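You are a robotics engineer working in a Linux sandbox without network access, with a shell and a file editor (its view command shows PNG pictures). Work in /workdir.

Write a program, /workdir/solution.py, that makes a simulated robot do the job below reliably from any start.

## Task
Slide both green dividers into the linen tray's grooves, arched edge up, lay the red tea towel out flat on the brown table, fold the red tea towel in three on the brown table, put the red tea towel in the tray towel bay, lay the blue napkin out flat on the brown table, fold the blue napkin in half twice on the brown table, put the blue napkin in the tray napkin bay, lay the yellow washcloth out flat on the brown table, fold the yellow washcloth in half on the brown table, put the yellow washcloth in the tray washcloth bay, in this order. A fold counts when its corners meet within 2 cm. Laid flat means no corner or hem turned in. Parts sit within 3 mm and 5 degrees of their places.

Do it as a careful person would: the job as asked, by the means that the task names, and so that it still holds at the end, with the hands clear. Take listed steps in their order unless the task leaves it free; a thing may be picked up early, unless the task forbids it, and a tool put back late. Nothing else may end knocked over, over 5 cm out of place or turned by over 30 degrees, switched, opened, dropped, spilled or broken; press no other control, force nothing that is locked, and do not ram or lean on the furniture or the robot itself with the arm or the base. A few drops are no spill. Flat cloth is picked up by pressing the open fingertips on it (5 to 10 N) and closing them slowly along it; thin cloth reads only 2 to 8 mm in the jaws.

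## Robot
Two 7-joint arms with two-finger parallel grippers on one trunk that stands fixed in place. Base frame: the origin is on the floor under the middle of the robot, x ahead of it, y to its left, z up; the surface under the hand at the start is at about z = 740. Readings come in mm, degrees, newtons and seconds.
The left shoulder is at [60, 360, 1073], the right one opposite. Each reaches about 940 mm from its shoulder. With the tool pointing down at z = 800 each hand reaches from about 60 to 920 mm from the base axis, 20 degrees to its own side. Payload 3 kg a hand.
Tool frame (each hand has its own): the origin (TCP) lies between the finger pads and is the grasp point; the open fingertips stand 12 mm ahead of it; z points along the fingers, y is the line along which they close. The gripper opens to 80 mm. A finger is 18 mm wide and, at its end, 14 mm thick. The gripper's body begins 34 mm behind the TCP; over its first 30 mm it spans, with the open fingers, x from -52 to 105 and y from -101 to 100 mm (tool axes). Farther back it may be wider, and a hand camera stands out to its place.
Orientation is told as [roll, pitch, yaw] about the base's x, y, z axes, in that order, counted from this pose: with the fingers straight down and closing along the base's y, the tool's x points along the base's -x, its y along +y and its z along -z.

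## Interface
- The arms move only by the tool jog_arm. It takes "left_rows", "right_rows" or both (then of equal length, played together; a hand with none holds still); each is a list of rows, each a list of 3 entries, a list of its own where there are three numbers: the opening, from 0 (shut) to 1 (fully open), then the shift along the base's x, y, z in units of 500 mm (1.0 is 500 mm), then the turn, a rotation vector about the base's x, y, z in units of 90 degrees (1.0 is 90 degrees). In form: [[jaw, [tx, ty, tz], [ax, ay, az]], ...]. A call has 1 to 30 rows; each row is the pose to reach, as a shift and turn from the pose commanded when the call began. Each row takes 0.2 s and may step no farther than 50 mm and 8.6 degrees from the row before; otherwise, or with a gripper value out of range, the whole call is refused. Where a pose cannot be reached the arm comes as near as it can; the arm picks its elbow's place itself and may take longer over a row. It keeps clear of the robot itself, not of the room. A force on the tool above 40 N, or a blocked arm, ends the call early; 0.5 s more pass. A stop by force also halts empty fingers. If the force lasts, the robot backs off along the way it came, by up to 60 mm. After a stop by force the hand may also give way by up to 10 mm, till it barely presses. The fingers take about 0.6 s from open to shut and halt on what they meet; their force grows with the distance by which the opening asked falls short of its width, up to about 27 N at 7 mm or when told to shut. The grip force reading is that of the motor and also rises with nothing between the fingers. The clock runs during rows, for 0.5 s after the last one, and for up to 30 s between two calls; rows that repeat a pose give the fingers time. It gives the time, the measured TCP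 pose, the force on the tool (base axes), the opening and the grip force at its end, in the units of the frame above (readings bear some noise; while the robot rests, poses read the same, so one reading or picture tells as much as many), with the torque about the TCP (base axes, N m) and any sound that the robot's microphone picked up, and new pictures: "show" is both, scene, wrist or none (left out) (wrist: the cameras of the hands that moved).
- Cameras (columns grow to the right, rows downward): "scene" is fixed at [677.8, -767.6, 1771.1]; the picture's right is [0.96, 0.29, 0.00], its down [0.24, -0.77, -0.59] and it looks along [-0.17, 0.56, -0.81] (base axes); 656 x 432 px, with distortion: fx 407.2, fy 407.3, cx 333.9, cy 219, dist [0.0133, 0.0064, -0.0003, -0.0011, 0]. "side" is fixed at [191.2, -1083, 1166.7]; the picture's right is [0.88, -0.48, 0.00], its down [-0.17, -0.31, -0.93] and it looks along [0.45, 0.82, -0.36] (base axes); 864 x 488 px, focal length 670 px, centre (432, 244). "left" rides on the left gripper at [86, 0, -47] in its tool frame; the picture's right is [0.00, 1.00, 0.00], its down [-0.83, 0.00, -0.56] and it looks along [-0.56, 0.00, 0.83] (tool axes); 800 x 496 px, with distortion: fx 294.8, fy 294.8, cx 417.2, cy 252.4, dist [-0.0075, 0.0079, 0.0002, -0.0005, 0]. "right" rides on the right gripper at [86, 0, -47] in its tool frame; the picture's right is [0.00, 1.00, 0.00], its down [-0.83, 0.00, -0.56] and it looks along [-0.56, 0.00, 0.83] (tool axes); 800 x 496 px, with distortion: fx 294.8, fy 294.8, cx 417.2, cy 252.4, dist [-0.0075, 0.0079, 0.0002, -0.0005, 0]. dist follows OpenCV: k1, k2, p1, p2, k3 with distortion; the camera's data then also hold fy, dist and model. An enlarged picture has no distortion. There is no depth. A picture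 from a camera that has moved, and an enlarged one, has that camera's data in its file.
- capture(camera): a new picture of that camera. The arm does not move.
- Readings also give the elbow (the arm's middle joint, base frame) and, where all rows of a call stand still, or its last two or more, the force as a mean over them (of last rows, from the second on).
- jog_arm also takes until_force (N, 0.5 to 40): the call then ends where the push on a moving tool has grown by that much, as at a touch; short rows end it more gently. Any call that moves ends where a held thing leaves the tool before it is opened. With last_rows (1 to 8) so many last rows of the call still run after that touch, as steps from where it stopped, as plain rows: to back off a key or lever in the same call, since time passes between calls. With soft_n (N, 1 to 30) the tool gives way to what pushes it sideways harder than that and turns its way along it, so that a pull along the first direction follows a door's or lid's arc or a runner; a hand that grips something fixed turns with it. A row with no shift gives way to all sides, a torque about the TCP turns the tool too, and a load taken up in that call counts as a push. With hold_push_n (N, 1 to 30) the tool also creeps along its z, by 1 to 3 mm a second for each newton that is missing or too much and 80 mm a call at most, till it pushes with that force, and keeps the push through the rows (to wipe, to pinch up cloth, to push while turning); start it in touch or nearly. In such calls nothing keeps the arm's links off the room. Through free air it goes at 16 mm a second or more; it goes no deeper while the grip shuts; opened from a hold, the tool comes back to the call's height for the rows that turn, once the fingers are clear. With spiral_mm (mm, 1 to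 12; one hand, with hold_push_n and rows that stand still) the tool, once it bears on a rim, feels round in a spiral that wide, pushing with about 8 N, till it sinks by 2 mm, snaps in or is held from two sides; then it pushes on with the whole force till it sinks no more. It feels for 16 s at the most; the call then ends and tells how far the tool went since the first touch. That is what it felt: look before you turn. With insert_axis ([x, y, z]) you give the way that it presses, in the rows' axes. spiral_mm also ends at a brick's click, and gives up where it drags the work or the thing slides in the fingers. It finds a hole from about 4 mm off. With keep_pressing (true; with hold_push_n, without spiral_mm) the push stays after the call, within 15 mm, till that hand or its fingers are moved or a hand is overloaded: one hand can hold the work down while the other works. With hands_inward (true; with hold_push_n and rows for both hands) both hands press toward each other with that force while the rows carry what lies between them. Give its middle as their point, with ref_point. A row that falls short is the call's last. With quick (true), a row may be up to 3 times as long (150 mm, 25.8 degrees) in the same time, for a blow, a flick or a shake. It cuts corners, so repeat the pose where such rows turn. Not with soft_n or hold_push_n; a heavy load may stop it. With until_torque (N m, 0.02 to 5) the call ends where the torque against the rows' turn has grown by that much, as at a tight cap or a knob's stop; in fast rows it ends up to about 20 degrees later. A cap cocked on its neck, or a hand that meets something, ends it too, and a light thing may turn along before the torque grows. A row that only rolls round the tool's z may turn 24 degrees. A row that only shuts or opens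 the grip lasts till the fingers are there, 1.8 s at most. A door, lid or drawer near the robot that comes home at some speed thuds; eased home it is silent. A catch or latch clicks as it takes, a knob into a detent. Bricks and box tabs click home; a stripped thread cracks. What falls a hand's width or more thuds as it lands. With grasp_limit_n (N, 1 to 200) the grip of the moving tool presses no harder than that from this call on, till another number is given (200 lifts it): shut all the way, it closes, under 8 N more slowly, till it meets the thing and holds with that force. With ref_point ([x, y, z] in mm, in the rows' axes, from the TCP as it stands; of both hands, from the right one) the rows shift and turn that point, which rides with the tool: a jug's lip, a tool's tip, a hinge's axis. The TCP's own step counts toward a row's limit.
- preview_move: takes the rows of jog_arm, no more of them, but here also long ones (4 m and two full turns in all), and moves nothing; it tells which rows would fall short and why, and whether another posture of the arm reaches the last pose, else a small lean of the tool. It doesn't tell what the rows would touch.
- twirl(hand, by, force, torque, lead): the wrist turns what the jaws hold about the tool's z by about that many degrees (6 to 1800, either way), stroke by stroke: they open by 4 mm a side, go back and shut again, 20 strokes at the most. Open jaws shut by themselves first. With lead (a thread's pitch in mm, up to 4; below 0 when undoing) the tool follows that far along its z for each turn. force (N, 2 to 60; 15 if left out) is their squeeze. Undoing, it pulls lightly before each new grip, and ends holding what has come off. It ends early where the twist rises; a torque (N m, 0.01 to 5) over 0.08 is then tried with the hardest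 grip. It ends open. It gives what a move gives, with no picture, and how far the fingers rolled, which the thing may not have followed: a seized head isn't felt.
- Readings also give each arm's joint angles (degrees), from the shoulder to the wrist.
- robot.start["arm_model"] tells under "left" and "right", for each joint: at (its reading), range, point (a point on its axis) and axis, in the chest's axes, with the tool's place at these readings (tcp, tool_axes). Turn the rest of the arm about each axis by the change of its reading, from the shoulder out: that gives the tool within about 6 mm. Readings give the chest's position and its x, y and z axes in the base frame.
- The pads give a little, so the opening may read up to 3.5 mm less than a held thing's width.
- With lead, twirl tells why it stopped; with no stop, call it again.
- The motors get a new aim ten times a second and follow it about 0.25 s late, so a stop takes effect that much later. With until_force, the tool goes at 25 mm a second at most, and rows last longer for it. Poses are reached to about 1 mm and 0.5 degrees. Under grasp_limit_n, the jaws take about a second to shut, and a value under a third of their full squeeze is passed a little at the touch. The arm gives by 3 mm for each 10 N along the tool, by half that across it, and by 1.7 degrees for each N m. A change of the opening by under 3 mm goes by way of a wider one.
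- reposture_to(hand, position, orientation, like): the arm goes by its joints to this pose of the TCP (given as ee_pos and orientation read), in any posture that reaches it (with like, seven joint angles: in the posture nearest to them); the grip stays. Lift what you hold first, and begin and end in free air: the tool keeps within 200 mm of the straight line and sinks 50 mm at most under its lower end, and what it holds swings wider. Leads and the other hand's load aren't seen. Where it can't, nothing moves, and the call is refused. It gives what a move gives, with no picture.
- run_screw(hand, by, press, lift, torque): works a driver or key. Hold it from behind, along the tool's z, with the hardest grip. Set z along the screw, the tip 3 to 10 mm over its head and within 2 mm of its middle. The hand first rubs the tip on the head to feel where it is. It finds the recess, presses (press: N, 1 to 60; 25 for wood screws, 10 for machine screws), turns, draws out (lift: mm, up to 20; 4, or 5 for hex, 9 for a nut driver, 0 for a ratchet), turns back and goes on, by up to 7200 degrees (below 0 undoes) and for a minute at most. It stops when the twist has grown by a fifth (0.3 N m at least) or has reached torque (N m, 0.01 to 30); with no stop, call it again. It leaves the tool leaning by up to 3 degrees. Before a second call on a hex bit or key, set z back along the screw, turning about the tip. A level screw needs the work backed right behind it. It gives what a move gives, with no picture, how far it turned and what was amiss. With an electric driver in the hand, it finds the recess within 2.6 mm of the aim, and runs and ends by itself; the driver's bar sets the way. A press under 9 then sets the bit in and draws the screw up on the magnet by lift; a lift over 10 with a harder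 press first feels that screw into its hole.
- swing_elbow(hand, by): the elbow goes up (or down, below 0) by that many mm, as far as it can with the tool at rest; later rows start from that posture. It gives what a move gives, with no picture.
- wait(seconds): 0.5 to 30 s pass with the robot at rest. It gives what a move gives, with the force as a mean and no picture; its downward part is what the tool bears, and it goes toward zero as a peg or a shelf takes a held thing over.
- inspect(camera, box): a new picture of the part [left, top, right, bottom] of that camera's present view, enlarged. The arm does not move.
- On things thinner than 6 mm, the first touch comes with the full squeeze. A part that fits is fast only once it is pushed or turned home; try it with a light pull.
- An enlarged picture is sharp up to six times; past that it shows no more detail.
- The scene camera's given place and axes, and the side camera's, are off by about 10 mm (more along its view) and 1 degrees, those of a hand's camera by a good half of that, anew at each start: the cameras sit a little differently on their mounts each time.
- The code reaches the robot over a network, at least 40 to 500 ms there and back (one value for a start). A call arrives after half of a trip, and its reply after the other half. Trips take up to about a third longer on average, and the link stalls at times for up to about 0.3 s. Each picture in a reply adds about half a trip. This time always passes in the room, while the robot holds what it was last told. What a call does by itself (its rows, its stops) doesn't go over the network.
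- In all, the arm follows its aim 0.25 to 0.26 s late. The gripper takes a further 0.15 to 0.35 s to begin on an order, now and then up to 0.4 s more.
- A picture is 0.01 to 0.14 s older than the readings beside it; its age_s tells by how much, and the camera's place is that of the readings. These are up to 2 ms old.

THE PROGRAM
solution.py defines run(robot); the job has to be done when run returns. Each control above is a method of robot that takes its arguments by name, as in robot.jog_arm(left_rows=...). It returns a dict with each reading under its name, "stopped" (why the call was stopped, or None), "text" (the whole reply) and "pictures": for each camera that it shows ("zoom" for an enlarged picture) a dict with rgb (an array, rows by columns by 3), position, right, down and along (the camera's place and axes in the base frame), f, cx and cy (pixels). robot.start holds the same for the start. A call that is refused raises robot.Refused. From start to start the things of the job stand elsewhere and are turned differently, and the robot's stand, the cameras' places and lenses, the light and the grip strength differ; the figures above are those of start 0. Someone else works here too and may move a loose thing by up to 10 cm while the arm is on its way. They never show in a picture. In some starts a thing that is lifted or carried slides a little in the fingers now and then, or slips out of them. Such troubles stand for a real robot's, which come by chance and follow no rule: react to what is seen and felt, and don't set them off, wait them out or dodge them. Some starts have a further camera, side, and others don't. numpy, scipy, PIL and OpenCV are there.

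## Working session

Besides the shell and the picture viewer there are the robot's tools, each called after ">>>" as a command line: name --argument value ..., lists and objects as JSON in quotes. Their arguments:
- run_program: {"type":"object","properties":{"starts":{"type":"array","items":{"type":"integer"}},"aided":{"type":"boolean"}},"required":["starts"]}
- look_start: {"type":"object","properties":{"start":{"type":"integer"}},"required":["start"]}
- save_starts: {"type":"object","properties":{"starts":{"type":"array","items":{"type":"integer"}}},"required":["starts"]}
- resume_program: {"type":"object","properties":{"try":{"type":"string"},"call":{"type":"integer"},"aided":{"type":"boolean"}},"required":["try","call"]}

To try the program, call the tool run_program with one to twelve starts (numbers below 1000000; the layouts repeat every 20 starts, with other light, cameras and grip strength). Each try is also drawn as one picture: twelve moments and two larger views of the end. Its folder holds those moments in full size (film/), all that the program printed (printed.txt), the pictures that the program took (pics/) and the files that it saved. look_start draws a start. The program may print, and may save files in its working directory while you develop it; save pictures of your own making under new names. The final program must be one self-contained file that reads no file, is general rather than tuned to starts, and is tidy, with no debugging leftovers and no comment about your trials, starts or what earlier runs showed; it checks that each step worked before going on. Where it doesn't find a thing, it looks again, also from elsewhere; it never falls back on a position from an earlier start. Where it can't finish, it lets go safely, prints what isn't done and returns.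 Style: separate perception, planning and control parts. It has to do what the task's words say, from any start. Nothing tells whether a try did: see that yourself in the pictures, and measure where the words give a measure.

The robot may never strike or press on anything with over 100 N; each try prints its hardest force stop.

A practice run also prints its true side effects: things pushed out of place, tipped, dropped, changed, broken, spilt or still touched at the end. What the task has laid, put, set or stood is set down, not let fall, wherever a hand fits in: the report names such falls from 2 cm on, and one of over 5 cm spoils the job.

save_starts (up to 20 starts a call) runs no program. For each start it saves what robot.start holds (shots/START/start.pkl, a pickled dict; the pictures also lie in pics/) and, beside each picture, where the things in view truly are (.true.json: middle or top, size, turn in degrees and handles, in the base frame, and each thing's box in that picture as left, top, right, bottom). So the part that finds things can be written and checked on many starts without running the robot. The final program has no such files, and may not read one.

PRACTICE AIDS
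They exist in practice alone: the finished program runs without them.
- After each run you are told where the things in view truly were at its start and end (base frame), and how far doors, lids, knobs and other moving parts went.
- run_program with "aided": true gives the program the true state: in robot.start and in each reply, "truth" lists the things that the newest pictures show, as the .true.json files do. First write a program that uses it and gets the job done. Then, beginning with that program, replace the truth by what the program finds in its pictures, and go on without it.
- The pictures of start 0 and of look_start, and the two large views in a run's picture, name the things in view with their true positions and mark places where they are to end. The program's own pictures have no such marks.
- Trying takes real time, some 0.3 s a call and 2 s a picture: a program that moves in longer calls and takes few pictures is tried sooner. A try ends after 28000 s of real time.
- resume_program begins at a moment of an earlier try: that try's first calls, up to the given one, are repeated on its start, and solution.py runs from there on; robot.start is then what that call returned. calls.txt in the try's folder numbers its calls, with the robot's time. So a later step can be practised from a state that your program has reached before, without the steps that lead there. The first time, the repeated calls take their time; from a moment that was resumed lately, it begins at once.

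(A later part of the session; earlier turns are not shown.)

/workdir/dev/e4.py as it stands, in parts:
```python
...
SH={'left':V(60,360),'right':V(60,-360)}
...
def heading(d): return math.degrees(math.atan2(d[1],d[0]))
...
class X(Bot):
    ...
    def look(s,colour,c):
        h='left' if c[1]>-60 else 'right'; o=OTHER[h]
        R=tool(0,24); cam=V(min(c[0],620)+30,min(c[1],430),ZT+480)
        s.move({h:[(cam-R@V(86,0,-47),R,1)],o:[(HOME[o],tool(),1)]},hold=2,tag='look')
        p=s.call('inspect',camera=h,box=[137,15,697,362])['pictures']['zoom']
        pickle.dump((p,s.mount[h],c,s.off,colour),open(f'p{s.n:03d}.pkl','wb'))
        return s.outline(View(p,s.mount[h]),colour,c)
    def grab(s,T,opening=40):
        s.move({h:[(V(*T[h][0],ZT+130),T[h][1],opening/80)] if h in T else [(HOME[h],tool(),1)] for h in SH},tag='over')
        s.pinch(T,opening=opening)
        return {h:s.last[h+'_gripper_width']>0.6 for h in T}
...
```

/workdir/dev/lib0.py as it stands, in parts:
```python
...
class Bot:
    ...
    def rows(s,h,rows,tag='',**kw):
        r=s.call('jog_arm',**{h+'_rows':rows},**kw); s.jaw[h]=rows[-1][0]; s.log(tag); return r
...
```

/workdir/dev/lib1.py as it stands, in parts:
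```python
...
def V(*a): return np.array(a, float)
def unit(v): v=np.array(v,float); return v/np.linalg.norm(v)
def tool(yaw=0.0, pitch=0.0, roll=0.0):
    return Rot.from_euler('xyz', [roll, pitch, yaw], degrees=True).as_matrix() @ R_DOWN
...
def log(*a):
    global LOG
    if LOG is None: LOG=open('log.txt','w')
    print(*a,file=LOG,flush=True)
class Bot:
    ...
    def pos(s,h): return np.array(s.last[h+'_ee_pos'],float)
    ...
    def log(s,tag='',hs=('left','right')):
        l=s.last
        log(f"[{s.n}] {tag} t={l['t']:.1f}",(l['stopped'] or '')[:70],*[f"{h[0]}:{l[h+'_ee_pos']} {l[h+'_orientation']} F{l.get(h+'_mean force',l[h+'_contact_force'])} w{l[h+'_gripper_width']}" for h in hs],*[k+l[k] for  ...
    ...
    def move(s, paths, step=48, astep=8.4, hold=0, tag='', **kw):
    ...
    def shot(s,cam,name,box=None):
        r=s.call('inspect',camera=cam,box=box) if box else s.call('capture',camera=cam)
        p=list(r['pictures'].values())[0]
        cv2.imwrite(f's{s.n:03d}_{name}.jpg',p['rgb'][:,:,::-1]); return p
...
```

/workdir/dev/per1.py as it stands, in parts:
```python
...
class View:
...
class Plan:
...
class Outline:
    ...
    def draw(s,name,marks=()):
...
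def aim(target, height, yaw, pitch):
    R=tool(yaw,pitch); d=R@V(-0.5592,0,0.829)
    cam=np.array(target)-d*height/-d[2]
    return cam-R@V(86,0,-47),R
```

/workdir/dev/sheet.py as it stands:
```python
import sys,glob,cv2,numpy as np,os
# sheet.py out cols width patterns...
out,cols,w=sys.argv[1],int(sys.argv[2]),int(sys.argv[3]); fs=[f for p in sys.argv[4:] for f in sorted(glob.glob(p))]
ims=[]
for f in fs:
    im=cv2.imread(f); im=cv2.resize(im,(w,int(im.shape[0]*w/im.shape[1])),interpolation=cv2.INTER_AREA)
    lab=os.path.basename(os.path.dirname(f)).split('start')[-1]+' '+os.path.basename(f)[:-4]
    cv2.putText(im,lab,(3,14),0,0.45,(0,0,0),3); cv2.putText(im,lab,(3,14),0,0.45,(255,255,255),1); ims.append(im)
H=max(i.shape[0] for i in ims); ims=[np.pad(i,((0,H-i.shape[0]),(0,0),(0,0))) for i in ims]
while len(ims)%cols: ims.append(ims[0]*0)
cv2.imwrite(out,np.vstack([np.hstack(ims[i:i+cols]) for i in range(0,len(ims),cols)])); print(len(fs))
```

View /workdir/v/a.png

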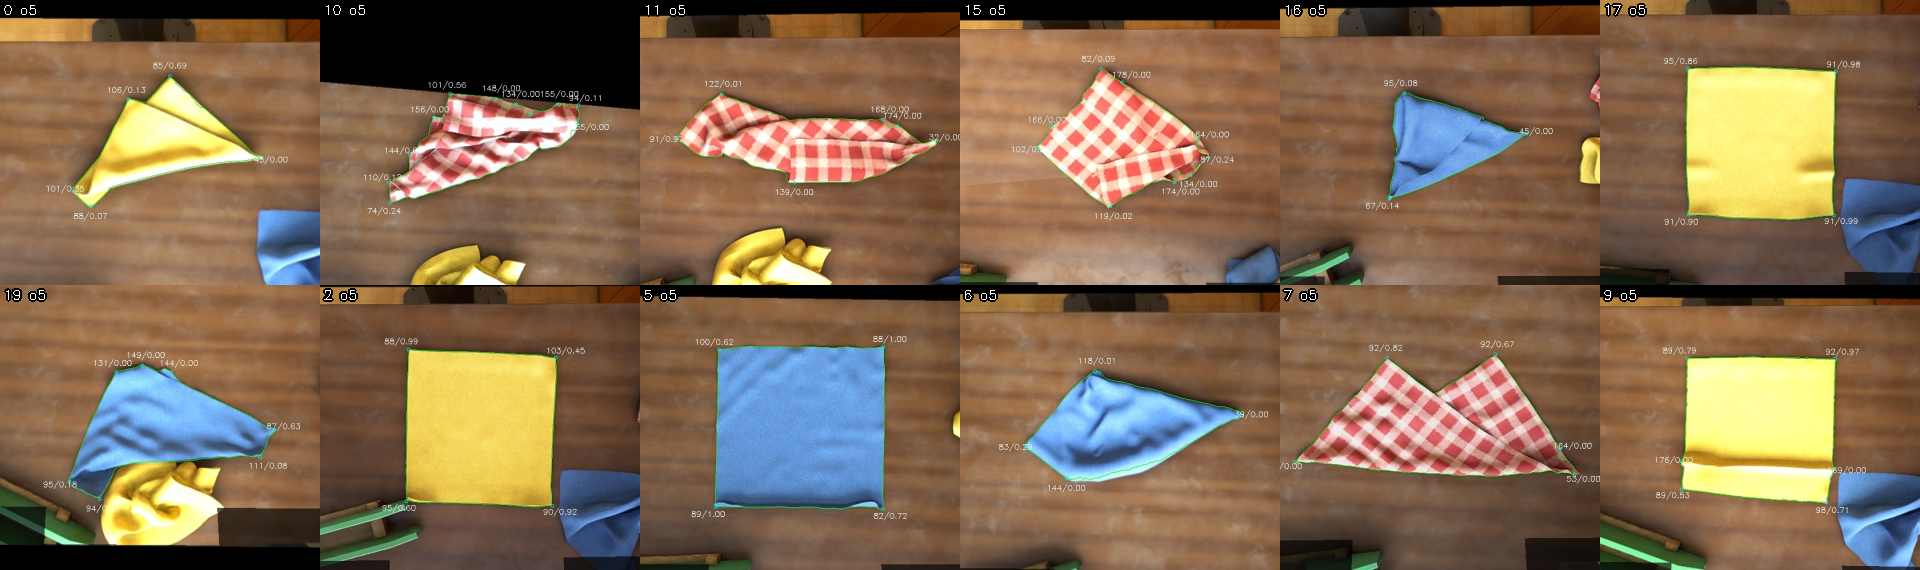

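```bash
cd /workdir && grep -hE "pinch" runs/005_*/log.txt | cut -c1-250 | awk '{print}' | sed -E 's/the force on the tool passed its limit a//' | head -70 | cut -c1-200; tail -3 runs/005_start5/calls.txt runs/005_start17/calls.txt
```

```text
[11] pinch t=28.8  l:[392.4, 291.3, 753.6] [-0.1, -0.4, -9.3] F[-0.74, 0.05, 5.62] w2.5
[19] pinch t=52.1  l:[684.0, 219.1, 752.2] [0.1, -0.1, -68.0] F[-1.2, -0.06, 6.26] w4.2
[29] pinch t=74.8 stopped in row 8 (left hand):  l:[485.4, 242.5, 752.4] [-0.1, 0.1, -85.8] F[-0.59, 0.52, 5.82] w13.7 r:[507.2, -64.6, 756.9] [-0.7, -0.2, 94.1] F[0.61, -0.31, 5.07] w12.4
[40] pinch t=105.3  r:[548.4, -96.1, 755.0] [0.1, -0.3, 75.4] F[-0.22, -0.84, 6.76] w7.1
[50] pinch t=135.5  l:[568.6, 142.4, 760.2] [0.0, -0.2, -109.3] F[-1.29, 0.49, 6.67] w0.2 r:[479.4, -115.2, 755.5] [0.0, -0.1, 70.6] F[-0.7, -0.17, 6.85] w7.0
[57] pinch t=154.5  l:[348.1, 56.2, 755.2] [0.3, 0.4, -178.3] F[-0.38, -0.05, 6.38] w3.3
[11] pinch t=29.7  l:[784.5, 364.6, 753.3] [0.1, -0.1, -123.9] F[-0.59, 0.29, 5.81] w2.0
[19] pinch t=48.3 stopped in row 5 (left hand):  l:[687.8, 216.9, 752.5] [-0.1, -0.2, -67.0] F[0.1, -0.33, 1.52] w33.4
[27] pinch t=65.9 stopped in row 6 (left hand):  l:[385.5, 295.3, 752.4] [0.0, -0.1, -12.6] F[-0.8, 0.3, 4.63] w25.0
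[37] pinch t=95.2  l:[490.2, 273.1, 754.3] [0.0, 0.1, -70.6] F[-0.92, 0.37, 6.58] w5.9
[48] pinch t=118.6 stopped in row 5 (left hand):  l:[407.7, 457.3, 752.3] [-0.1, 0.1, -61.4] F[-0.6, -0.23, 2.72] w33.3
[58] pinch t=152.8  l:[473.2, 324.3, 754.7] [0.2, -0.3, -88.4] F[-0.12, 0.56, 6.62] w8.1 r:[479.5, -54.8, 753.9] [-0.2, 0.1, 91.3] F[-0.53, -0.73, 6.59] w3.0
[69] pinch t=179.1 stopped in row 9 (left hand): the held thing left the tool; the comman l:[595.9, 329.4, 754.1] [0.3, 0.5, -139.4] F[-0.26, -0.16, 6.43] w6.2 r:[429.9, 182.2, 754.1] [-0.1, -0.1, 41.
[11] pinch t=30.2  l:[784.4, 364.9, 753.6] [0.4, 0.1, -123.9] F[-0.56, -0.07, 6.25] w1.7
[19] pinch t=48.8 stopped in row 5 (left hand):  l:[685.3, 216.5, 752.4] [0.0, 0.0, -64.6] F[-0.76, 0.49, 3.45] w30.0
[27] pinch t=64.2 stopped in row 5 (left hand):  l:[517.7, 352.2, 752.4] [0.1, 0.1, 26.1] F[-0.07, -0.03, 0.9] w33.6
[37] pinch t=89.8  l:[478.7, 275.2, 754.2] [-0.2, 0.0, -67.3] F[-0.86, 0.02, 6.15] w3.6
[47] pinch t=113.8 stopped in row 7 (left hand):  l:[454.6, 120.9, 752.4] [0.0, 0.0, -127.1] F[-1.24, 0.95, 4.89] w19.6
[57] pinch t=137.0 stopped in row 7 (left hand):  l:[447.1, 131.7, 752.3] [0.0, 0.0, -130.4] F[-0.49, 0.34, 3.46] w26.7
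[67] pinch t=160.2 stopped in row 5 (left hand):  l:[450.0, 132.9, 752.3] [0.0, 0.0, -128.6] F[0.08, 0.67, 2.34] w29.7
[11] pinch t=35.8  l:[785.3, 364.8, 753.6] [0.3, -0.1, -123.3] F[-0.04, 0.25, 6.24] w2.3
[19] pinch t=62.8  l:[689.2, 217.4, 754.1] [0.4, -0.2, -66.8] F[1.02, 0.53, 6.48] w7.3
[27] pinch t=86.8  l:[517.0, 350.8, 753.5] [-0.2, 0.1, 26.9] F[-0.83, 0.53, 6.49] w1.7
[37] pinch t=114.4 stopped in row 5 (left hand):  l:[386.7, 174.4, 752.5] [0.1, 0.1, -164.4] F[-1.06, 0.98, 5.23] w31.8
[47] pinch t=145.3  l:[502.9, 91.8, 754.7] [0.1, -0.1, -82.0] F[-0.53, -0.17, 6.5] w0.0
[54] pinch t=162.3  l:[506.6, 86.6, 754.4] [0.1, 0.3, -80.9] F[-1.08, 0.23, 6.58] w0.0
[61] pinch t=179.5  l:[505.9, 84.4, 754.5] [0.0, 0.0, -83.3] F[-1.04, 0.01, 6.42] w0.0
[11] pinch t=31.2  l:[512.1, 348.4, 756.4] [0.1, -0.2, 26.5] F[-0.06, 0.59, 6.4] w3.7
[19] pinch t=53.0  l:[686.2, 214.4, 754.4] [0.8, -0.1, -65.7] F[0.66, 0.53, 5.66] w5.1
[27] pinch t=75.1  l:[788.8, 370.0, 753.5] [-0.6, 0.1, -130.2] F[-0.04, -0.32, 6.41] w1.6
[37] pinch t=104.4  l:[473.7, 256.5, 753.5] [0.0, -0.1, -104.6] F[-0.18, 0.04, 6.44] w2.0 r:[406.5, 6.8, 754.5] [0.0, -0.2, 75.1] F[0.04, -0.16, 5.98] w1.3
[48] pinch t=130.4  l:[462.5, 64.3, 753.4] [-0.3, -0.6, -10.2] F[-0.04, 0.31, 6.1] w1.3
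[58] pinch t=158.5  l:[485.2, 237.5, 753.7] [0.3, 0.1, -91.3] F[-0.13, 0.04, 6.63] w1.9 r:[480.2, -76.1, 753.3] [-0.3, -0.1, 89.0] F[-0.34, -0.34, 6.36] w1.2
[69] pinch t=184.7  l:[466.4, 101.2, 753.5] [-0.3, -0.2, -9.0] F[-0.1, 0.3, 5.76] w2.0
[11] pinch t=36.7  l:[512.3, 349.6, 754.4] [0.2, -0.3, 25.0] F[-0.08, 0.21, 6.5] w2.2
[19] pinch t=63.9  l:[684.7, 218.3, 752.4] [0.1, -0.1, -66.1] F[-0.92, -0.88, 6.49] w5.4
[29] pinch t=89.1 stopped in row 6 (left hand):  l:[477.7, 244.8, 752.4] [0.1, 0.0, -88.0] F[-0.92, 0.73, 5.1] w29.3 r:[488.0, -59.0, 758.2] [-0.9, -0.3, 91.8] F[-0.04, -0.62, 4.64] w23.0
[40] pinch t=117.3  l:[402.0, 291.6, 755.5] [0.1, -0.2, -52.2] F[-0.24, -0.08, 6.26] w2.9
[50] pinch t=154.7  l:[346.2, 62.0, 756.0] [0.1, -0.1, -39.3] F[0.17, 0.68, 6.92] w4.0 r:[518.5, -77.1, 755.5] [-0.1, -0.1, 140.8] F[-0.1, 0.44, 6.94] w6.4
[61] pinch t=191.6  l:[419.4, -26.2, 755.9] [-0.1, -0.4, -0.4] F[-0.74, 0.65, 6.77] w4.4 r:[629.8, -25.6, 755.8] [-0.2, -0.2, 179.7] F[-0.52, 0.11, 6.51] w6.5
[11] pinch t=28.1  l:[389.6, 289.4, 753.6] [0.0, -0.1, -9.5] F[-0.84, -0.05, 5.56] w2.4
[19] pinch t=46.9 stopped in row 5 (left hand):  l:[682.8, 218.5, 752.4] [0.0, 0.3, -65.5] F[-0.98, 0.01, 3.08] w31.8
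[27] pinch t=68.1  l:[789.0, 373.4, 753.2] [0.4, -0.3, -123.7] F[0.39, -0.27, 6.18] w1.9
[37] pinch t=99.0 stopped in row 8 (left hand):  l:[474.7, 265.4, 752.3] [0.0, 0.2, -96.9] F[-1.49, -0.15, 6.61] w17.1 r:[443.4, -17.6, 754.5] [-0.3, -0.3, 82.9] F[0.04, -0.16, 6.37] w12.1
[48] pinch t=127.1  r:[466.7, -58.1, 753.6] [0.0, -0.2, 77.6] F[-0.15, -0.25, 6.33] w2.5
[58] pinch t=151.4  l:[442.5, 98.3, 753.6] [0.1, 0.0, -85.4] F[-0.58, 0.03, 6.47] w2.1 r:[464.5, -210.6, 753.6] [-0.2, -0.1, 94.9] F[0.38, -0.34, 6.32] w2.0
[69] pinch t=174.1 stopped in row 9 (left hand):  l:[592.2, 315.0, 752.3] [0.0, 0.0, -71.1] F[-0.65, 0.4, 6.34] w5.0
[11] pinch t=33.5  l:[399.7, 291.4, 755.4] [-0.3, -0.1, -18.0] F[-0.44, 0.29, 6.67] w2.3
[19] pinch t=52.9 stopped in row 4 (left hand):  l:[678.2, 221.2, 752.4] [0.1, 0.1, -65.0] F[-0.12, 0.19, 0.98] w39.6
[29] pinch t=74.4 stopped in row 7 (left hand):  l:[673.0, 215.9, 752.2] [0.0, -0.2, -58.3] F[-1.25, -0.2, 5.13] w18.6
[39] pinch t=103.0  l:[733.6, 209.2, 755.6] [0.2, 0.2, -113.1] F[-0.57, -0.08, 6.64] w6.1
[49] pinch t=126.9  l:[489.9, 243.8, 755.9] [0.1, -0.1, -90.4] F[-0.13, 0.21, 6.59] w0.0 r:[488.8, -53.1, 755.7] [0.0, -0.1, 89.6] F[0.18, -0.27, 6.36] w2.8
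[56] pinch t=150.2  l:[359.3, 50.2, 755.6] [0.0, -0.5, -36.1] F[1.12, 0.81, 6.56] w5.8 r:[536.7, -80.1, 755.8] [-0.6, 0.1, 143.7] F[-0.86, 0.71, 6.75] w6.1
[11] pinch t=29.4  l:[511.5, 346.0, 755.0] [0.0, -0.3, 25.8] F[-0.58, 0.56, 5.84] w3.1
[19] pinch t=49.9  l:[691.7, 213.5, 755.1] [-0.1, -0.1, -65.1] F[0.19, 0.06, 5.92] w9.0
[27] pinch t=72.2  l:[786.2, 369.4, 753.4] [0.1, 0.4, -122.9] F[-0.56, 0.05, 6.47] w2.2
[37] pinch t=99.9 stopped in row 7 (left hand):  l:[479.8, 268.0, 752.3] [0.0, 0.0, -97.1] F[-1.13, -0.14, 6.53] w19.8 r:[441.9, -48.5, 754.0] [0.1, 0.0, 82.9] F[-0.98, -0.11, 5.93] w19.8
[48] pinch t=131.3  l:[632.0, -81.3, 754.3] [0.0, 0.2, -174.9] F[-0.5, 0.12, 6.68] w6.0 r:[391.8, -101.4, 753.6] [-0.2, 0.0, 5.0] F[-0.77, -0.12, 6.65] w2.3
[59] pinch t=159.3  l:[491.4, 218.2, 754.4] [0.0, 0.0, -87.0] F[-0.18, -0.27, 6.43] w1.6 r:[506.8, -44.3, 753.5] [-0.2, -0.2, 93.3] F[0.39, -0.16, 6.68] w2.2
[70] pinch t=187.3  l:[422.8, -26.6, 753.7] [0.0, 0.1, -2.3] F[-0.11, 0.68, 6.04] w2.0 r:[669.5, -31.7, 753.5] [-0.1, -0.1, 177.5] F[-0.14, 0.49, 6.15] w1.9
[11] pinch t=29.0  l:[392.7, 286.0, 754.2] [-0.2, -0.5, -6.6] F[-0.15, -0.14, 6.02] w2.4
[19] pinch t=59.8  l:[691.3, 214.4, 754.9] [0.6, -0.4, -68.9] F[0.7, 0.0, 6.72] w7.5
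[27] pinch t=81.1  l:[789.4, 369.7, 753.4] [0.0, 0.5, -129.0] F[-0.28, -0.5, 6.27] w1.7
[37] pinch t=112.2  l:[476.4, 265.4, 753.5] [-0.3, 0.1, -101.2] F[0.72, 0.17, 6.62] w2.0 r:[420.9, -23.0, 754.3] [-0.2, 0.0, 78.9] F[0.33, -0.23, 6.64] w1.8
[48] pinch t=135.2  l:[426.3, 99.0, 753.6] [0.0, -0.4, -9.3] F[-0.13, 0.08, 6.12] w0.0
[55] pinch t=154.1  l:[413.9, 95.0, 753.3] [0.1, 0.1, -6.4] F[-0.56, -0.3, 6.1] w1.6
[65] pinch t=178.0 stopped in row 6 (left hand):  l:[479.1, 262.2, 752.5] [0.0, 0.1, -88.2] F[-0.99, 0.15, 4.77] w27.1 r:[489.6, -52.4, 753.5] [-0.2, -0.3, 92.0] F[-0.64, -0.42, 4.33] w23.2
[11] pinch t=29.4  l:[783.3, 363.2, 753.6] [0.2, 0.2, -124.1] F[-0.68, 0.1, 5.84] w2.1
[19] pinch t=55.2  l:[687.0, 212.8, 754.3] [0.4, -0.3, -69.0] F[0.33, 0.74, 6.45] w7.6
[27] pinch t=74.6  l:[517.4, 354.9, 753.7] [-0.3, 0.5, 26.9] F[-0.44, 0.23, 6.36] w0.0tail: option used in invalid context -- 3
```

```bash
cd /workdir && tail -n3 runs/005_start5/calls.txt; tail -n3 runs/005_start2/calls.txt; tail -n3 runs/005_start7/calls.txt; for s in 5 2 7; do sed -n 7,9p runs/005_start$s/log.txt | cut -c1-200; done
python3 - <<'E'
import pickle,glob
M={}
for d in glob.glob('runs/005_*'):
    p,m,c,off,col=pickle.load(open(sorted(glob.glob(d+'/p0*.pkl'))[0],'rb')); print(d,m.round(4).tolist())
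E
cat > dev/e5.py <<'E'
def run(robot):
    s=X(robot); s.off=V(0,0); colour='blue'
    s.mount={'left':np.array(MOUNT)}
    where=V(540,100)
    def pics(tag):
        for h in SH: s.shot(h,tag+h[0],[297,150,537,330])
    for k,(op,ins) in enumerate([(40,12),(30,6),(30,25),(50,5),(20,4)]):
        o=s.look(colour,where); o.draw(f'o{k}.jpg'); where=o.centre
        C=sorted(sorted(o.corners,key=lambda c:c['p'][0])[:2],key=lambda c:-c['p'][1]); a,b=C[0]['p'],C[1]['p']
        u=unit(a-b); n=V(u[1],-u[0]); yaw=heading(u)
        T={'left':(a-u*13+n*ins,tool(yaw-180)),'right':(b+u*13+n*ins,tool(yaw))}; log('VAR',op,ins,a,b)
        s.grab(T,op); pics(f'v{k}a')
        P={h:s.pos(h) for h in SH}
        s.move({h:[(P[h]+V(*n*15,50),None,None)] for h in SH},hold=1,tag='lift'); pics(f'v{k}b')
        s.move({h:[(P[h]+V(*n*-(ins+8),3),None,None)] for h in SH},hold=1,step=20,tag='back')
        s.move({h:[(None,None,0.55)] for h in SH},tag='open'); pics(f'v{k}c')
        s.move({h:[(s.aim[h][0]+V(0,0,110),None,1)] for h in SH},tag='up')
    o=s.look(colour,where); o.draw('o5.jpg')
E
python3 - <<'E'
import pickle,glob
p,m,c,off,col=pickle.load(open(sorted(glob.glob('runs/005_start5/p0*.pkl'))[0],'rb'))
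open('solution.py','w').write(''.join(open('dev/'+f).read()+'\n' for f in ['lib1.py','per1.py','e4.py','e5.py'])+f'MOUNT={m.tolist()}\n')
E
```

```text
76 201.2 s jog_arm
77 204.7 s jog_arm
78 204.8 s inspect
62 162.2 s jog_arm
63 165.5 s jog_arm
64 165.6 s inspect
70 176.6 s jog_arm
71 180.0 s jog_arm
72 180.1 s inspect
{'left': array([-9.36140967e-01,  6.07935909e-01,  7.99929912e+00, -1.95517400e-02,
       -1.43087275e-02,  6.02132977e-03]), 'right': array([-1.99642123e+00, -1.09471269e-01,  4.37355601e+00,  1.51302084e-03,
        5.05510479e-04,  5.50398286e-03])}
{'left': array([-8.33845522e-01, -2.34073420e+00, -2.97486842e+00,  5.15805603e-05,
       -2.35932355e-03, -1.05639946e-02]), 'right': array([ 2.96862003e-01, -2.20929770e+00,  9.33074496e+00, -1.24298163e-03,
       -1.38649174e-03,  8.98290137e-04])}
{'left': array([ 1.78392912e+00,  2.55146375e+00,  3.42005833e+00, -2.63299148e-03,
        2.90163452e-03, -6.76622071e-03]), 'right': array([-5.84056264e+00, -1.47847324e-01, -7.97122556e+00, -4.51903070e-03,
       -4.25205852e-03,  1.89716791e-03])}
runs/005_start17 [-3.4676, -0.9557, -8.6097, 0.0084, -0.0048, 0.0093]
runs/005_start7 [1.7839, 2.5515, 3.4201, -0.0026, 0.0029, -0.0068]
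runs/005_start15 [0.5726, -1.4321, 10.0001, -0.0079, 0.0017, 0.0044]
runs/005_start9 [-4.5847, 5.1463, 12.1818, 0.0035, 0.0073, 0.0081]
runs/005_start6 [-0.5785, -6.3983, -9.2278, 0.0039, 0.007, 0.003]
runs/005_start19 [2.5031, 2.0513, 11.7943, -0.0112, 0.0058, 0.005]
runs/005_start5 [-0.9361, 0.6079, 7.9993, -0.0196, -0.0143, 0.006]
runs/005_start11 [-8.5305, 1.1062, -1.7307, -0.0146, 0.0019, -0.0077]
runs/005_start2 [-0.8338, -2.3407, -2.9749, 0.0001, -0.0024, -0.0106]
runs/005_start10 [-1.1933, -0.8104, 8.9645, -0.0013, 0.0006, 0.0097]
runs/005_start0 [-1.1325, 2.7856, 1.9372, -0.0035, -0.0002, 0.0091]
runs/005_start16 [-0.1449, -3.9389, -1.0232, -0.0072, 0.0079, -0.0084]
```

>>> resume_program --try "005_start5" --call 78 --aided true

```text
start 5: the program ran to its end; ended at 293 s after 77 calls; force stops 3, the hardest at 40 N; side effects: none; picture: runs/006_start5/film.png
truly, at the start (base frame, mm): tray divider middle [786.0, -131.0, 771.0], turned 2.0 degrees; tray divider middle [834.0, -129.0, 771.0], turned 2.0 degrees; red tea towel middle [449.0, 340.0, 761.0]; brown table top [655.0, -60.0, 740.0], turned 90.0 degrees; tray towel bay top [434.0, -480.0, 748.0], turned 90.0 degrees; blue napkin middle [675.0, 374.0, 756.0]; tray napkin bay top [625.0, -480.0, 748.0], turned 90.0 degrees; yellow washcloth middle [716.0, 122.0, 758.0]; tray washcloth bay top [817.0, -480.0, 748.0], turned 90.0 degrees; linen tray middle [625.0, -480.0, 762.0], turned 0.0 degrees; slotted rest middle [810.0, -130.0, 750.0], turned -88.0 degrees
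truly, at the end (base frame, mm): tray divider middle [786.0, -131.0, 771.0], turned 2.0 degrees; tray divider middle [834.0, -129.0, 771.0], turned 2.0 degrees; red tea towel middle [409.0, 458.0, 765.0]; brown table top [655.0, -60.0, 740.0], turned 90.0 degrees; tray towel bay top [434.0, -480.0, 748.0], turned 90.0 degrees; blue napkin middle [585.0, -32.0, 751.0]; tray napkin bay top [625.0, -480.0, 748.0], turned 90.0 degrees; yellow washcloth middle [521.0, 473.0, 765.0]; tray washcloth bay top [817.0, -480.0, 748.0], turned 90.0 degrees; linen tray middle [625.0, -480.0, 762.0], turned 0.0 degrees; slotted rest middle [810.0, -130.0, 750.0], turned -88.0 degrees
```

```bash
cd /workdir; ls runs | tail -3
```

```text
005_start7
005_start9
006_start5
```

```bash
cd /workdir && ls runs/006_start5; grep -E "VAR|pinch|lift|back|open" runs/006_start5/log.txt | cut -c1-230; python3 dev/sheet.py v/a.png 6 320 'runs/006_start5/s*_v*.jpg' 'runs/006_start5/o*.jpg'
```

```text
calls.txt
film
film.png
log.txt
o0.jpg
o1.jpg
o2.jpg
o3.jpg
o4.jpg
o5.jpg
p002.pkl
p017.pkl
p032.pkl
p047.pkl
p062.pkl
p077.pkl
pics
printed.txt
s006_v0al.jpg
s007_v0ar.jpg
s009_v0bl.jpg
s010_v0br.jpg
s013_v0cl.jpg
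s014_v0cr.jpg
s021_v1al.jpg
s022_v1ar.jpg
s024_v1bl.jpg
s025_v1br.jpg
s028_v1cl.jpg
s029_v1cr.jpg
s036_v2al.jpg
s037_v2ar.jpg
s039_v2bl.jpg
s040_v2br.jpg
s043_v2cl.jpg
s044_v2cr.jpg
s051_v3al.jpg
s052_v3ar.jpg
s054_v3bl.jpg
s055_v3br.jpg
s058_v3cl.jpg
s059_v3cr.jpg
s066_v4al.jpg
s067_v4ar.jpg
s069_v4bl.jpg
s070_v4br.jpg
s073_v4cl.jpg
s074_v4cr.jpg
solution.py
VAR 40 12 [487.32447927  -9.78251407] [503.76104642 -68.82396927]
[5] pinch t=208.9  l:[511.7, -9.2, 866.0] [-1.3, 1.8, -68.7] F[0.2, -0.11, -0.01] w0.0 r:[489.5, -109.7, 880.9] [0.2, 0.1, 89.4] F[0.07, 0.07, -0.1] w0.0
[8] lift t=210.6  l:[525.2, -6.2, 919.7] [-1.3, 1.7, -68.8] F[0.0, 0.5, -0.3] w0.0 r:[502.7, -104.4, 930.4] [0.2, 0.0, 89.5] F[0.6, 0.1, 0.2] w0.0
[11] back t=212.4  l:[491.9, -15.8, 870.1] [-1.3, 1.7, -68.8] F[-0.1, 0.8, 0.1] w0.0 r:[470.2, -115.1, 885.2] [0.1, 0.0, 89.5] F[-0.7, 0.3, 0.4] w0.0
[12] open t=214.0  l:[491.9, -15.8, 870.3] [-1.3, 1.7, -68.8] F[-0.04, -0.06, -0.01] w44.3 r:[470.2, -115.2, 885.2] [0.2, 0.1, 89.5] F[-0.05, -0.09, 0.1] w44.1
VAR 30 6 [487.30901622  -9.90872769] [504.06761479 -68.50678171]
[20] pinch t=228.8  l:[507.6, -17.2, 825.2] [-0.2, 0.9, -70.7] F[1.15, -0.01, 0.02] w0.1 r:[485.3, -118.1, 844.9] [0.2, 0.3, 89.5] F[-0.88, -0.02, -0.31] w0.2
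[23] lift t=230.4  l:[518.3, -16.4, 874.3] [-0.5, 1.0, -71.0] F[3.3, 0.0, 2.5] w0.1 r:[500.2, -110.2, 896.0] [-0.1, 0.0, 89.5] F[-4.6, 2.2, -0.9] w0.2
[26] back t=232.3  l:[488.9, -25.4, 828.9] [-0.5, 0.9, -71.1] F[2.1, 2.2, -1.1] w0.1 r:[470.8, -119.1, 849.7] [-0.1, -0.1, 89.6] F[-2.5, -2.0, 0.8] w0.2
[27] open t=233.7  l:[489.0, -25.9, 829.3] [-0.7, 0.7, -71.1] F[2.32, 2.05, -0.71] w43.5 r:[470.7, -118.8, 849.7] [-0.3, 0.0, 89.5] F[-2.6, -1.96, 0.68] w44.1
VAR 30 25 [487.41418222 -10.38056227] [503.64088572 -68.13147728]
[35] pinch t=247.3  l:[533.4, -10.7, 879.5] [-1.6, 1.2, -67.9] F[-0.2, 5.84, -0.01] w0.0 r:[504.4, -101.0, 869.4] [-0.2, -0.7, 93.7] F[0.27, -5.84, -0.46] w0.0
[38] lift t=248.9  l:[549.3, -7.5, 929.9] [-1.4, 1.2, -68.0] F[-1.8, 4.8, 0.7] w0.0 r:[519.7, -98.1, 919.7] [0.0, -0.8, 93.5] F[1.9, -6.1, -0.5] w0.0
[41] back t=250.9  l:[500.7, -19.8, 883.6] [-1.6, 1.0, -68.0] F[-0.6, 6.4, 1.8] w0.0 r:[471.3, -110.0, 873.6] [-0.1, -0.6, 93.5] F[1.1, -6.8, -2.5] w0.0
[42] open t=252.2  l:[500.9, -19.7, 883.6] [-1.6, 0.9, -68.1] F[-0.61, 5.16, 1.61] w43.8 r:[471.3, -109.6, 873.7] [0.0, -0.7, 93.5] F[1.07, -5.05, -1.9] w43.9
VAR 50 5 [487.38132748  -9.81571529] [504.10283005 -68.1952932 ]
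[50] pinch t=264.8  l:[515.0, -19.9, 885.5] [-2.0, 2.2, -65.6] F[0.12, 0.11, 0.03] w0.0 r:[489.1, -113.7, 885.2] [0.2, -0.3, 90.1] F[0.07, 0.01, -0.14] w0.0
[53] lift t=266.5  l:[531.2, -14.9, 936.2] [-2.0, 2.1, -65.5] F[-0.9, -0.5, -0.1] w0.0 r:[504.9, -109.4, 936.5] [0.2, -0.4, 90.1] F[-0.6, 0.1, 0.1] w0.0
[56] back t=268.3  l:[503.8, -22.1, 889.6] [-1.9, 2.2, -65.6] F[-0.7, 0.7, -0.2] w0.0 r:[477.2, -118.7, 888.3] [0.2, -0.3, 90.1] F[-0.4, -0.9, 0.4] w0.0
[57] open t=269.7  l:[503.9, -22.1, 889.6] [-2.0, 2.2, -65.6] F[0.16, 0.11, 0.01] w44.3 r:[477.4, -118.8, 888.4] [0.2, -0.3, 90.1] F[-0.01, 0.04, 0.14] w44.2
VAR 20 4 [487.67801916 -11.22272925] [503.80207783 -68.15430847]
[65] pinch t=283.1  l:[521.3, -14.3, 889.3] [-3.3, 1.2, -66.0] F[0.87, 15.24, 1.1] w0.3 r:[488.7, -107.8, 882.8] [-0.4, -1.5, 93.1] F[-0.85, -15.17, -1.56] w0.1
[68] lift t=284.8  l:[537.4, -11.9, 939.1] [-3.3, 1.1, -66.3] F[-3.0, 15.0, 2.6] w0.3 r:[504.4, -105.1, 932.8] [-0.3, -1.4, 93.0] F[3.0, -14.9, -1.8] w0.1
[71] back t=286.6  l:[509.3, -18.2, 892.6] [-3.3, 1.1, -65.9] F[-0.1, 11.4, 2.4] w0.3 r:[476.3, -111.7, 886.5] [-0.4, -1.3, 93.1] F[1.3, -11.0, -3.2] w0.1
[72] open t=287.9  l:[509.1, -18.3, 892.8] [-3.2, 1.3, -65.8] F[0.18, 11.12, 2.46] w44.4 r:[476.4, -111.8, 886.6] [-0.3, -1.4, 93.0] F[0.0, -11.13, -2.3] w44.2
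36
```

View /workdir/v/a.png

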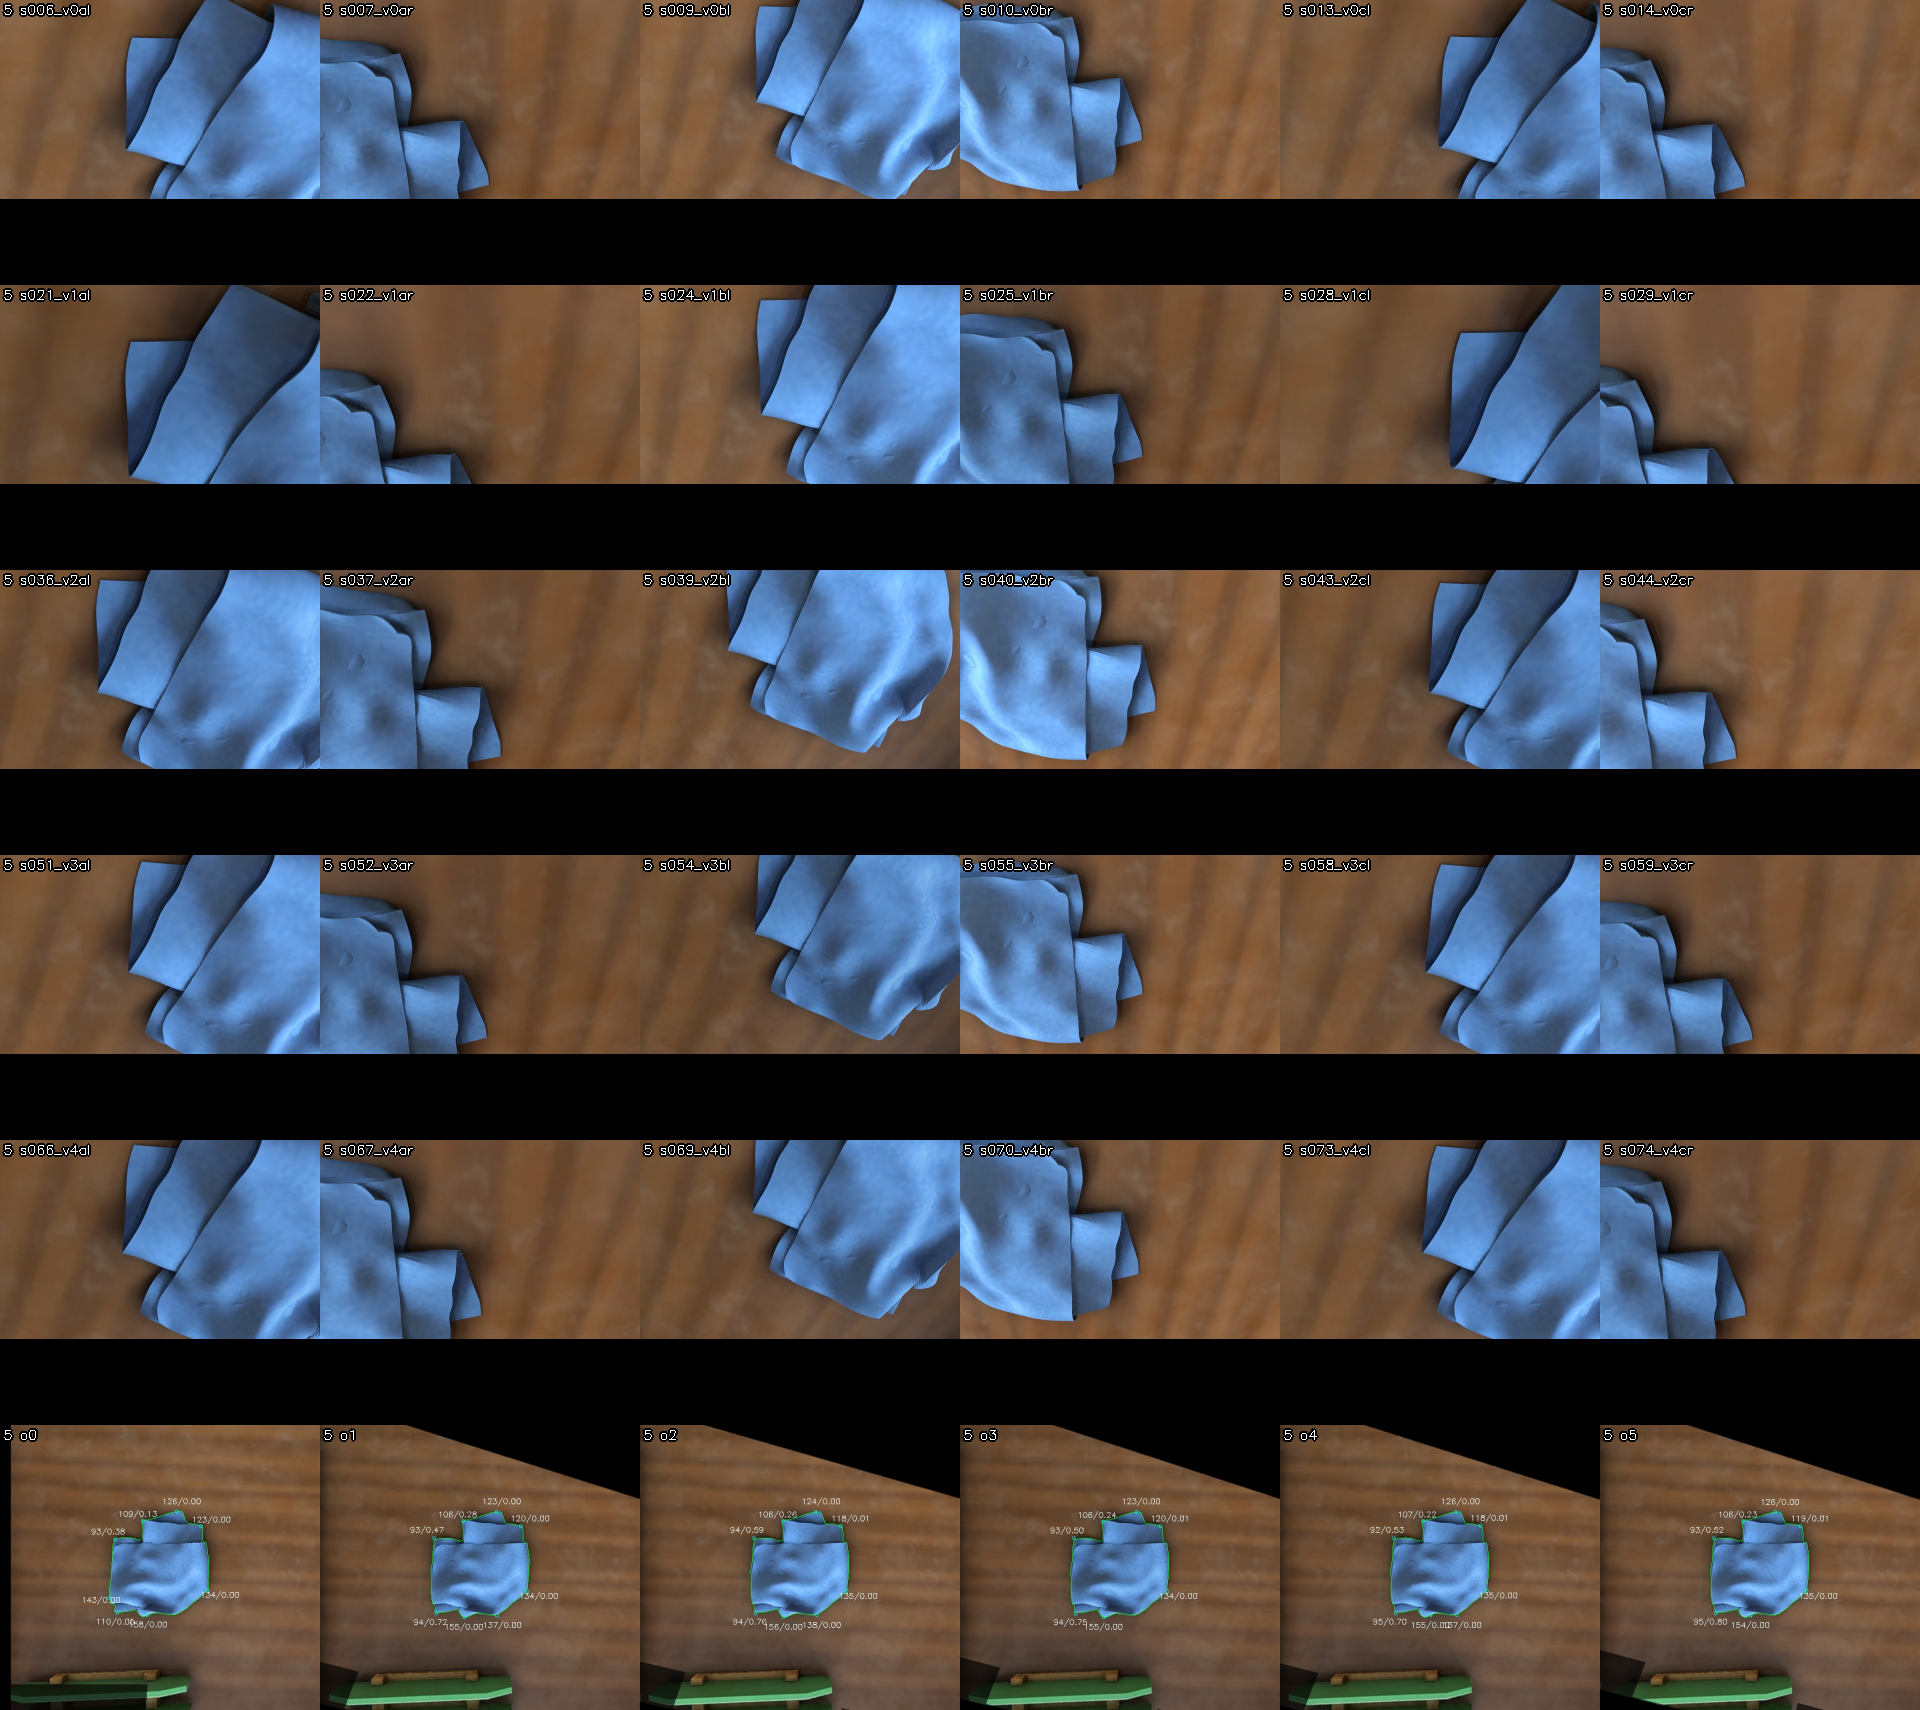

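```bash
cd /workdir && cat dev/e3.py | head -40; cat dev/cal2.py | head -40; python3 - <<'E'
import pickle
d=pickle.load(open('runs/003_start1/cal.pkl','rb')); print(type(d), d.keys() if isinstance(d,dict) else len(d))
m=pickle.load(open('dev/mounts.pkl','rb')); print(m.keys())
E
python3 - <<'E'
import json
for t in json.load(open('/workdir/shots/0/pics/000_scene.true.json')) if False else []: print(t)
import glob
f=sorted(glob.glob('/workdir/shots/0/pics/*true.json')); print(f)
print(open(f[-1]).read()[:2500])
E
```

```text
def run(robot):
    b=Bot(robot); key=round(robot.start['left_ee_pos'][0])
    name={573:RED,553:BLUE,505:YEL,557:RED,483:BLUE,542:YEL}[key]; second=key in (557,483,542)
    b.shot('scene','s'); c=b.corners(name); cen=np.array(b.T[name]['centre'])
    p=c[0,:2]+unit(cen[:2]-c[0,:2])*(15 if second else 25)
    d=unit(cen[:2]-c[0,:2]); yaw=np.degrees(np.arctan2(d[1],d[0]))-(90 if second else 0)
    yaw=(yaw+90)%180-90
    b.go('right',V(450,-420,1050))
    b.pinch({'left':(p,tool(yaw))},opening=40 if second else 25)
    b.shot('left','pinched')
    L={RED:580,BLUE:480,YEL:420}[name]
    b.move({'left':[(V(*p,ZT+L*0.6),None,None),(V(470,-100,ZT+L),tool(0),None)]},tag='lift')
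    b.call('wait',seconds=1.5)
    b.zoom('side','hang',V(470,-100,ZT+L/2),330); b.corners(name,'hang')
    b.shot('left','hang')
    D=b.aim['left'][0][2]-min(b.corners(name)[:,2])
    b.move({'left':[(V(470,-180,ZT+D+10),None,None),(V(470,-180+D*0.35,ZT+D*0.55),None,None),(V(470,-180+D*0.8,ZT+D*0.15),None,None),(V(470,-180+D*1.05,ZT+TIP+4),None,None)]},step=30,tag='lay')
    b.go('left',j=0.5,hold=3,tag='open')
    b.go('left',b.aim['left'][0]+V(0,0,100))
    b.top('left',(480,30),'top'); b.corners(name,'laid')
import sys; sys.path.insert(0,'dev')
from cal_test import *
def matches(pics,T,z=745):
    vs=[View(p) for p in pics]; res=1.0; n=900
    sift=cv2.SIFT_create(2000,contrastThreshold=0.008); F=[]
    for v in vs:
        x0,y0=T[0]-n*res/2,T[1]-n*res/2
        im,ok,uv=ortho(v,x0,y0,n,n,res,z)
        g=cv2.cvtColor(im,cv2.COLOR_RGB2GRAY)
        kp,de=sift.detectAndCompute(g,cv2.erode(ok.astype(np.uint8),np.ones((15,15))))
        pt=np.array([k.pt for k in kp]); 
        W=np.column_stack([x0+res*pt[:,1],y0+res*pt[:,0],np.full(len(pt),z)])
        F.append((W,de,v.norm(v.project(W))))
    M=[]
    for i in range(len(vs)):
        for j in range(i):
            D=np.linalg.norm(F[i][0][:,None]-F[j][0][None],axis=2)<45
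            for m in cv2.BFMatcher().knnMatch(F[i][1],F[j][1],k=2,mask=D.astype(np.uint8)):
                if len(m)==2 and m[0].distance<0.7*m[1].distance and m[0].distance<260:
                    M.append((i,j,*F[i][2][m[0].queryIdx],*F[j][2][m[0].trainIdx]))
    return vs,np.array(M)
def tri(vs,M,m,per=None):
    I=M[:,0].astype(int); J=M[:,1].astype(int)
    A=np.array([v.A for v in vs]); C=np.array([v.c for v in vs])
    R=Rot.from_rotvec(m[3:]).as_matrix(); c=C+A@m[:3]; AA=A@R
    if per is not None:
        c=c+per[:,:3]; AA=Rot.from_rotvec(per[:,3:]).as_matrix()@AA
    a=np.einsum('nij,nj->ni',AA[I],M[:,2:5]); b=np.einsum('nij,nj->ni',AA[J],M[:,5:8])
    nn=np.cross(a,b); L=np.linalg.norm(nn,axis=1); nn/=L[:,None]
    d=c[J]-c[I]; s=np.einsum('ni,ni->n',np.cross(d,b),nn)/L
    return np.einsum('ni,ni->n',d,nn),c[I]+a*s[:,None],L/np.linalg.norm(a,axis=1)/np.linalg.norm(b,axis=1)
if __name__=='__main__':
  for st in (1,2,4,8,12,13):
    d=pickle.load(open(f'runs/003_start{st}/cal.pkl','rb'))
    for h,T in (('left',(540,250)),('right',(600,-430))):
        vs,M=matches([x['pictures'][h] for x in d],T)
        S=np.array([5,5,5,.01,.01,.01]); m=np.zeros(6); n=len(vs)
        for fs in (4,1.5,0.5):
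            m=least_squares(lambda m:np.r_[tri(vs,M,m)[0],0.5*m/S],m,loss='cauchy',f_scale=fs,x_scale=S).x
        g,P,sn=tri(vs,M,m); ok=(abs(g)<1)&(sn>0.2)
<class 'list'> 6
dict_keys([(1, 'left'), (1, 'right'), (2, 'left'), (2, 'right'), (4, 'left'), (4, 'right'), (8, 'left'), (8, 'right'), (12, 'left'), (12, 'right'), (13, 'left'), (13, 'right')])
['/workdir/shots/0/pics/000_left.true.json', '/workdir/shots/0/pics/000_right.true.json', '/workdir/shots/0/pics/000_scene.true.json', '/workdir/shots/0/pics/000_side.true.json']
{"time_s": 0.0, "things": [{"name": "tray divider", "centre": [779.0, -143.0, 771.0], "size": [10.0, 292.0, 52.0], "yaw": 1.0, "tilt": 0, "foot_top_z": [745.0, 797.0], "box": [424, 197, 518, 261]}, {"name": "tray divider", "centre": [827.0, -142.0, 771.0], "size": [10.0, 292.0, 52.0], "yaw": 1.0, "tilt": 0, "foot_top_z": [745.0, 797.0], "box": [445, 193, 543, 255]}, {"name": "red tea towel", "centre": [449.0, 341.0, 761.0], "corners": [[400.0, 239.0, 753.0], [491.0, 260.0, 741.0], [467.0, 422.0, 741.0], [400.0, 454.0, 747.0]], "top_z": 804.0, "box": [178, 171, 248, 220]}, {"name": "brown table", "top": [655.0, -60.0, 740.0], "size": [1370.0, 700.0], "yaw": 90.0}, {"name": "tray towel bay", "top": [434.0, -480.0, 748.0], "size": [290.0, 175.0], "yaw": 90.0}, {"name": "blue napkin", "centre": [675.0, 374.0, 756.0], "corners": [[594.0, 247.0, 741.0], [720.0, 255.0, 745.0], [741.0, 446.0, 750.0], [629.0, 450.0, 770.0]], "top_z": 791.0, "box": [278, 154, 365, 202]}, {"name": "tray napkin bay", "top": [625.0, -480.0, 748.0], "size": [290.0, 184.0], "yaw": 90.0}, {"name": "yellow washcloth", "centre": [716.0, 123.0, 758.0], "corners": [[634.0, 149.0, 743.0], [679.0, 44.0, 743.0], [822.0, 59.0, 756.0], [725.0, 230.0, 763.0]], "top_z": 796.0, "box": [329, 181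, 430, 222]}, {"name": "tray washcloth bay", "top": [817.0, -480.0, 748.0], "size": [290.0, 175.0], "yaw": 90.0}, {"name": "slotted rest", "centre": [803.0, -142.0, 750.0], "size": [180.0, 80.0, 20.0], "yaw": -89.0, "tilt": 0, "foot_top_z": [740.0, 760.0], "box": [433, 219, 520, 262]}, {"name": "linen tray", "centre": [625.0, -480.0, 762.0], "size": [580.0, 314.0, 45.0], "yaw": 0.0, "tilt": 0, "foot_top_z": [740.0, 785.0], "box": [233, 238, 773, 488]}]}
```

```bash
cd /workdir && cat > dev/t.py <<'E'
exec(open('dev/lib1.py').read()); exec(open('dev/per1.py').read())
ms=pickle.load(open('dev/mounts.pkl','rb')); rows=[]
for st in (1,2,4,8,12,13):
    d=pickle.load(open(f'runs/003_start{st}/cal.pkl','rb'))
    for i,x in enumerate(d):
        p=x['pictures']['right']
        if st==1: print(np.round(p['position']),np.round(p['along'],2))
    v=View(d[-1]['pictures']['right'],np.array(ms[st,'right']))
    pl=Plan(v,(620,-330),(370,400),785,1.25); im=pl.rgb.copy(); im[~pl.ok]//=3; rows.append(im)
cv2.imwrite('v/a.png',np.vstack([np.hstack(rows[:3]),np.hstack(rows[3:])])[:,:,::-1])
E
python3 dev/t.py
```

```text
[ 599. -431. 1189.] [ 0.  0. -1.]
[ 602. -431. 1069.] [ 0.   -0.01 -1.  ]
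[ 460. -313. 1072.] [ 0.37 -0.31 -0.87]
[ 460. -549. 1069.] [ 0.38  0.31 -0.87]
[ 600. -429. 1072.] [ 0.01  0.   -1.  ]
[ 670. -429. 1053.] [-0.23 -0.04 -0.97]
```

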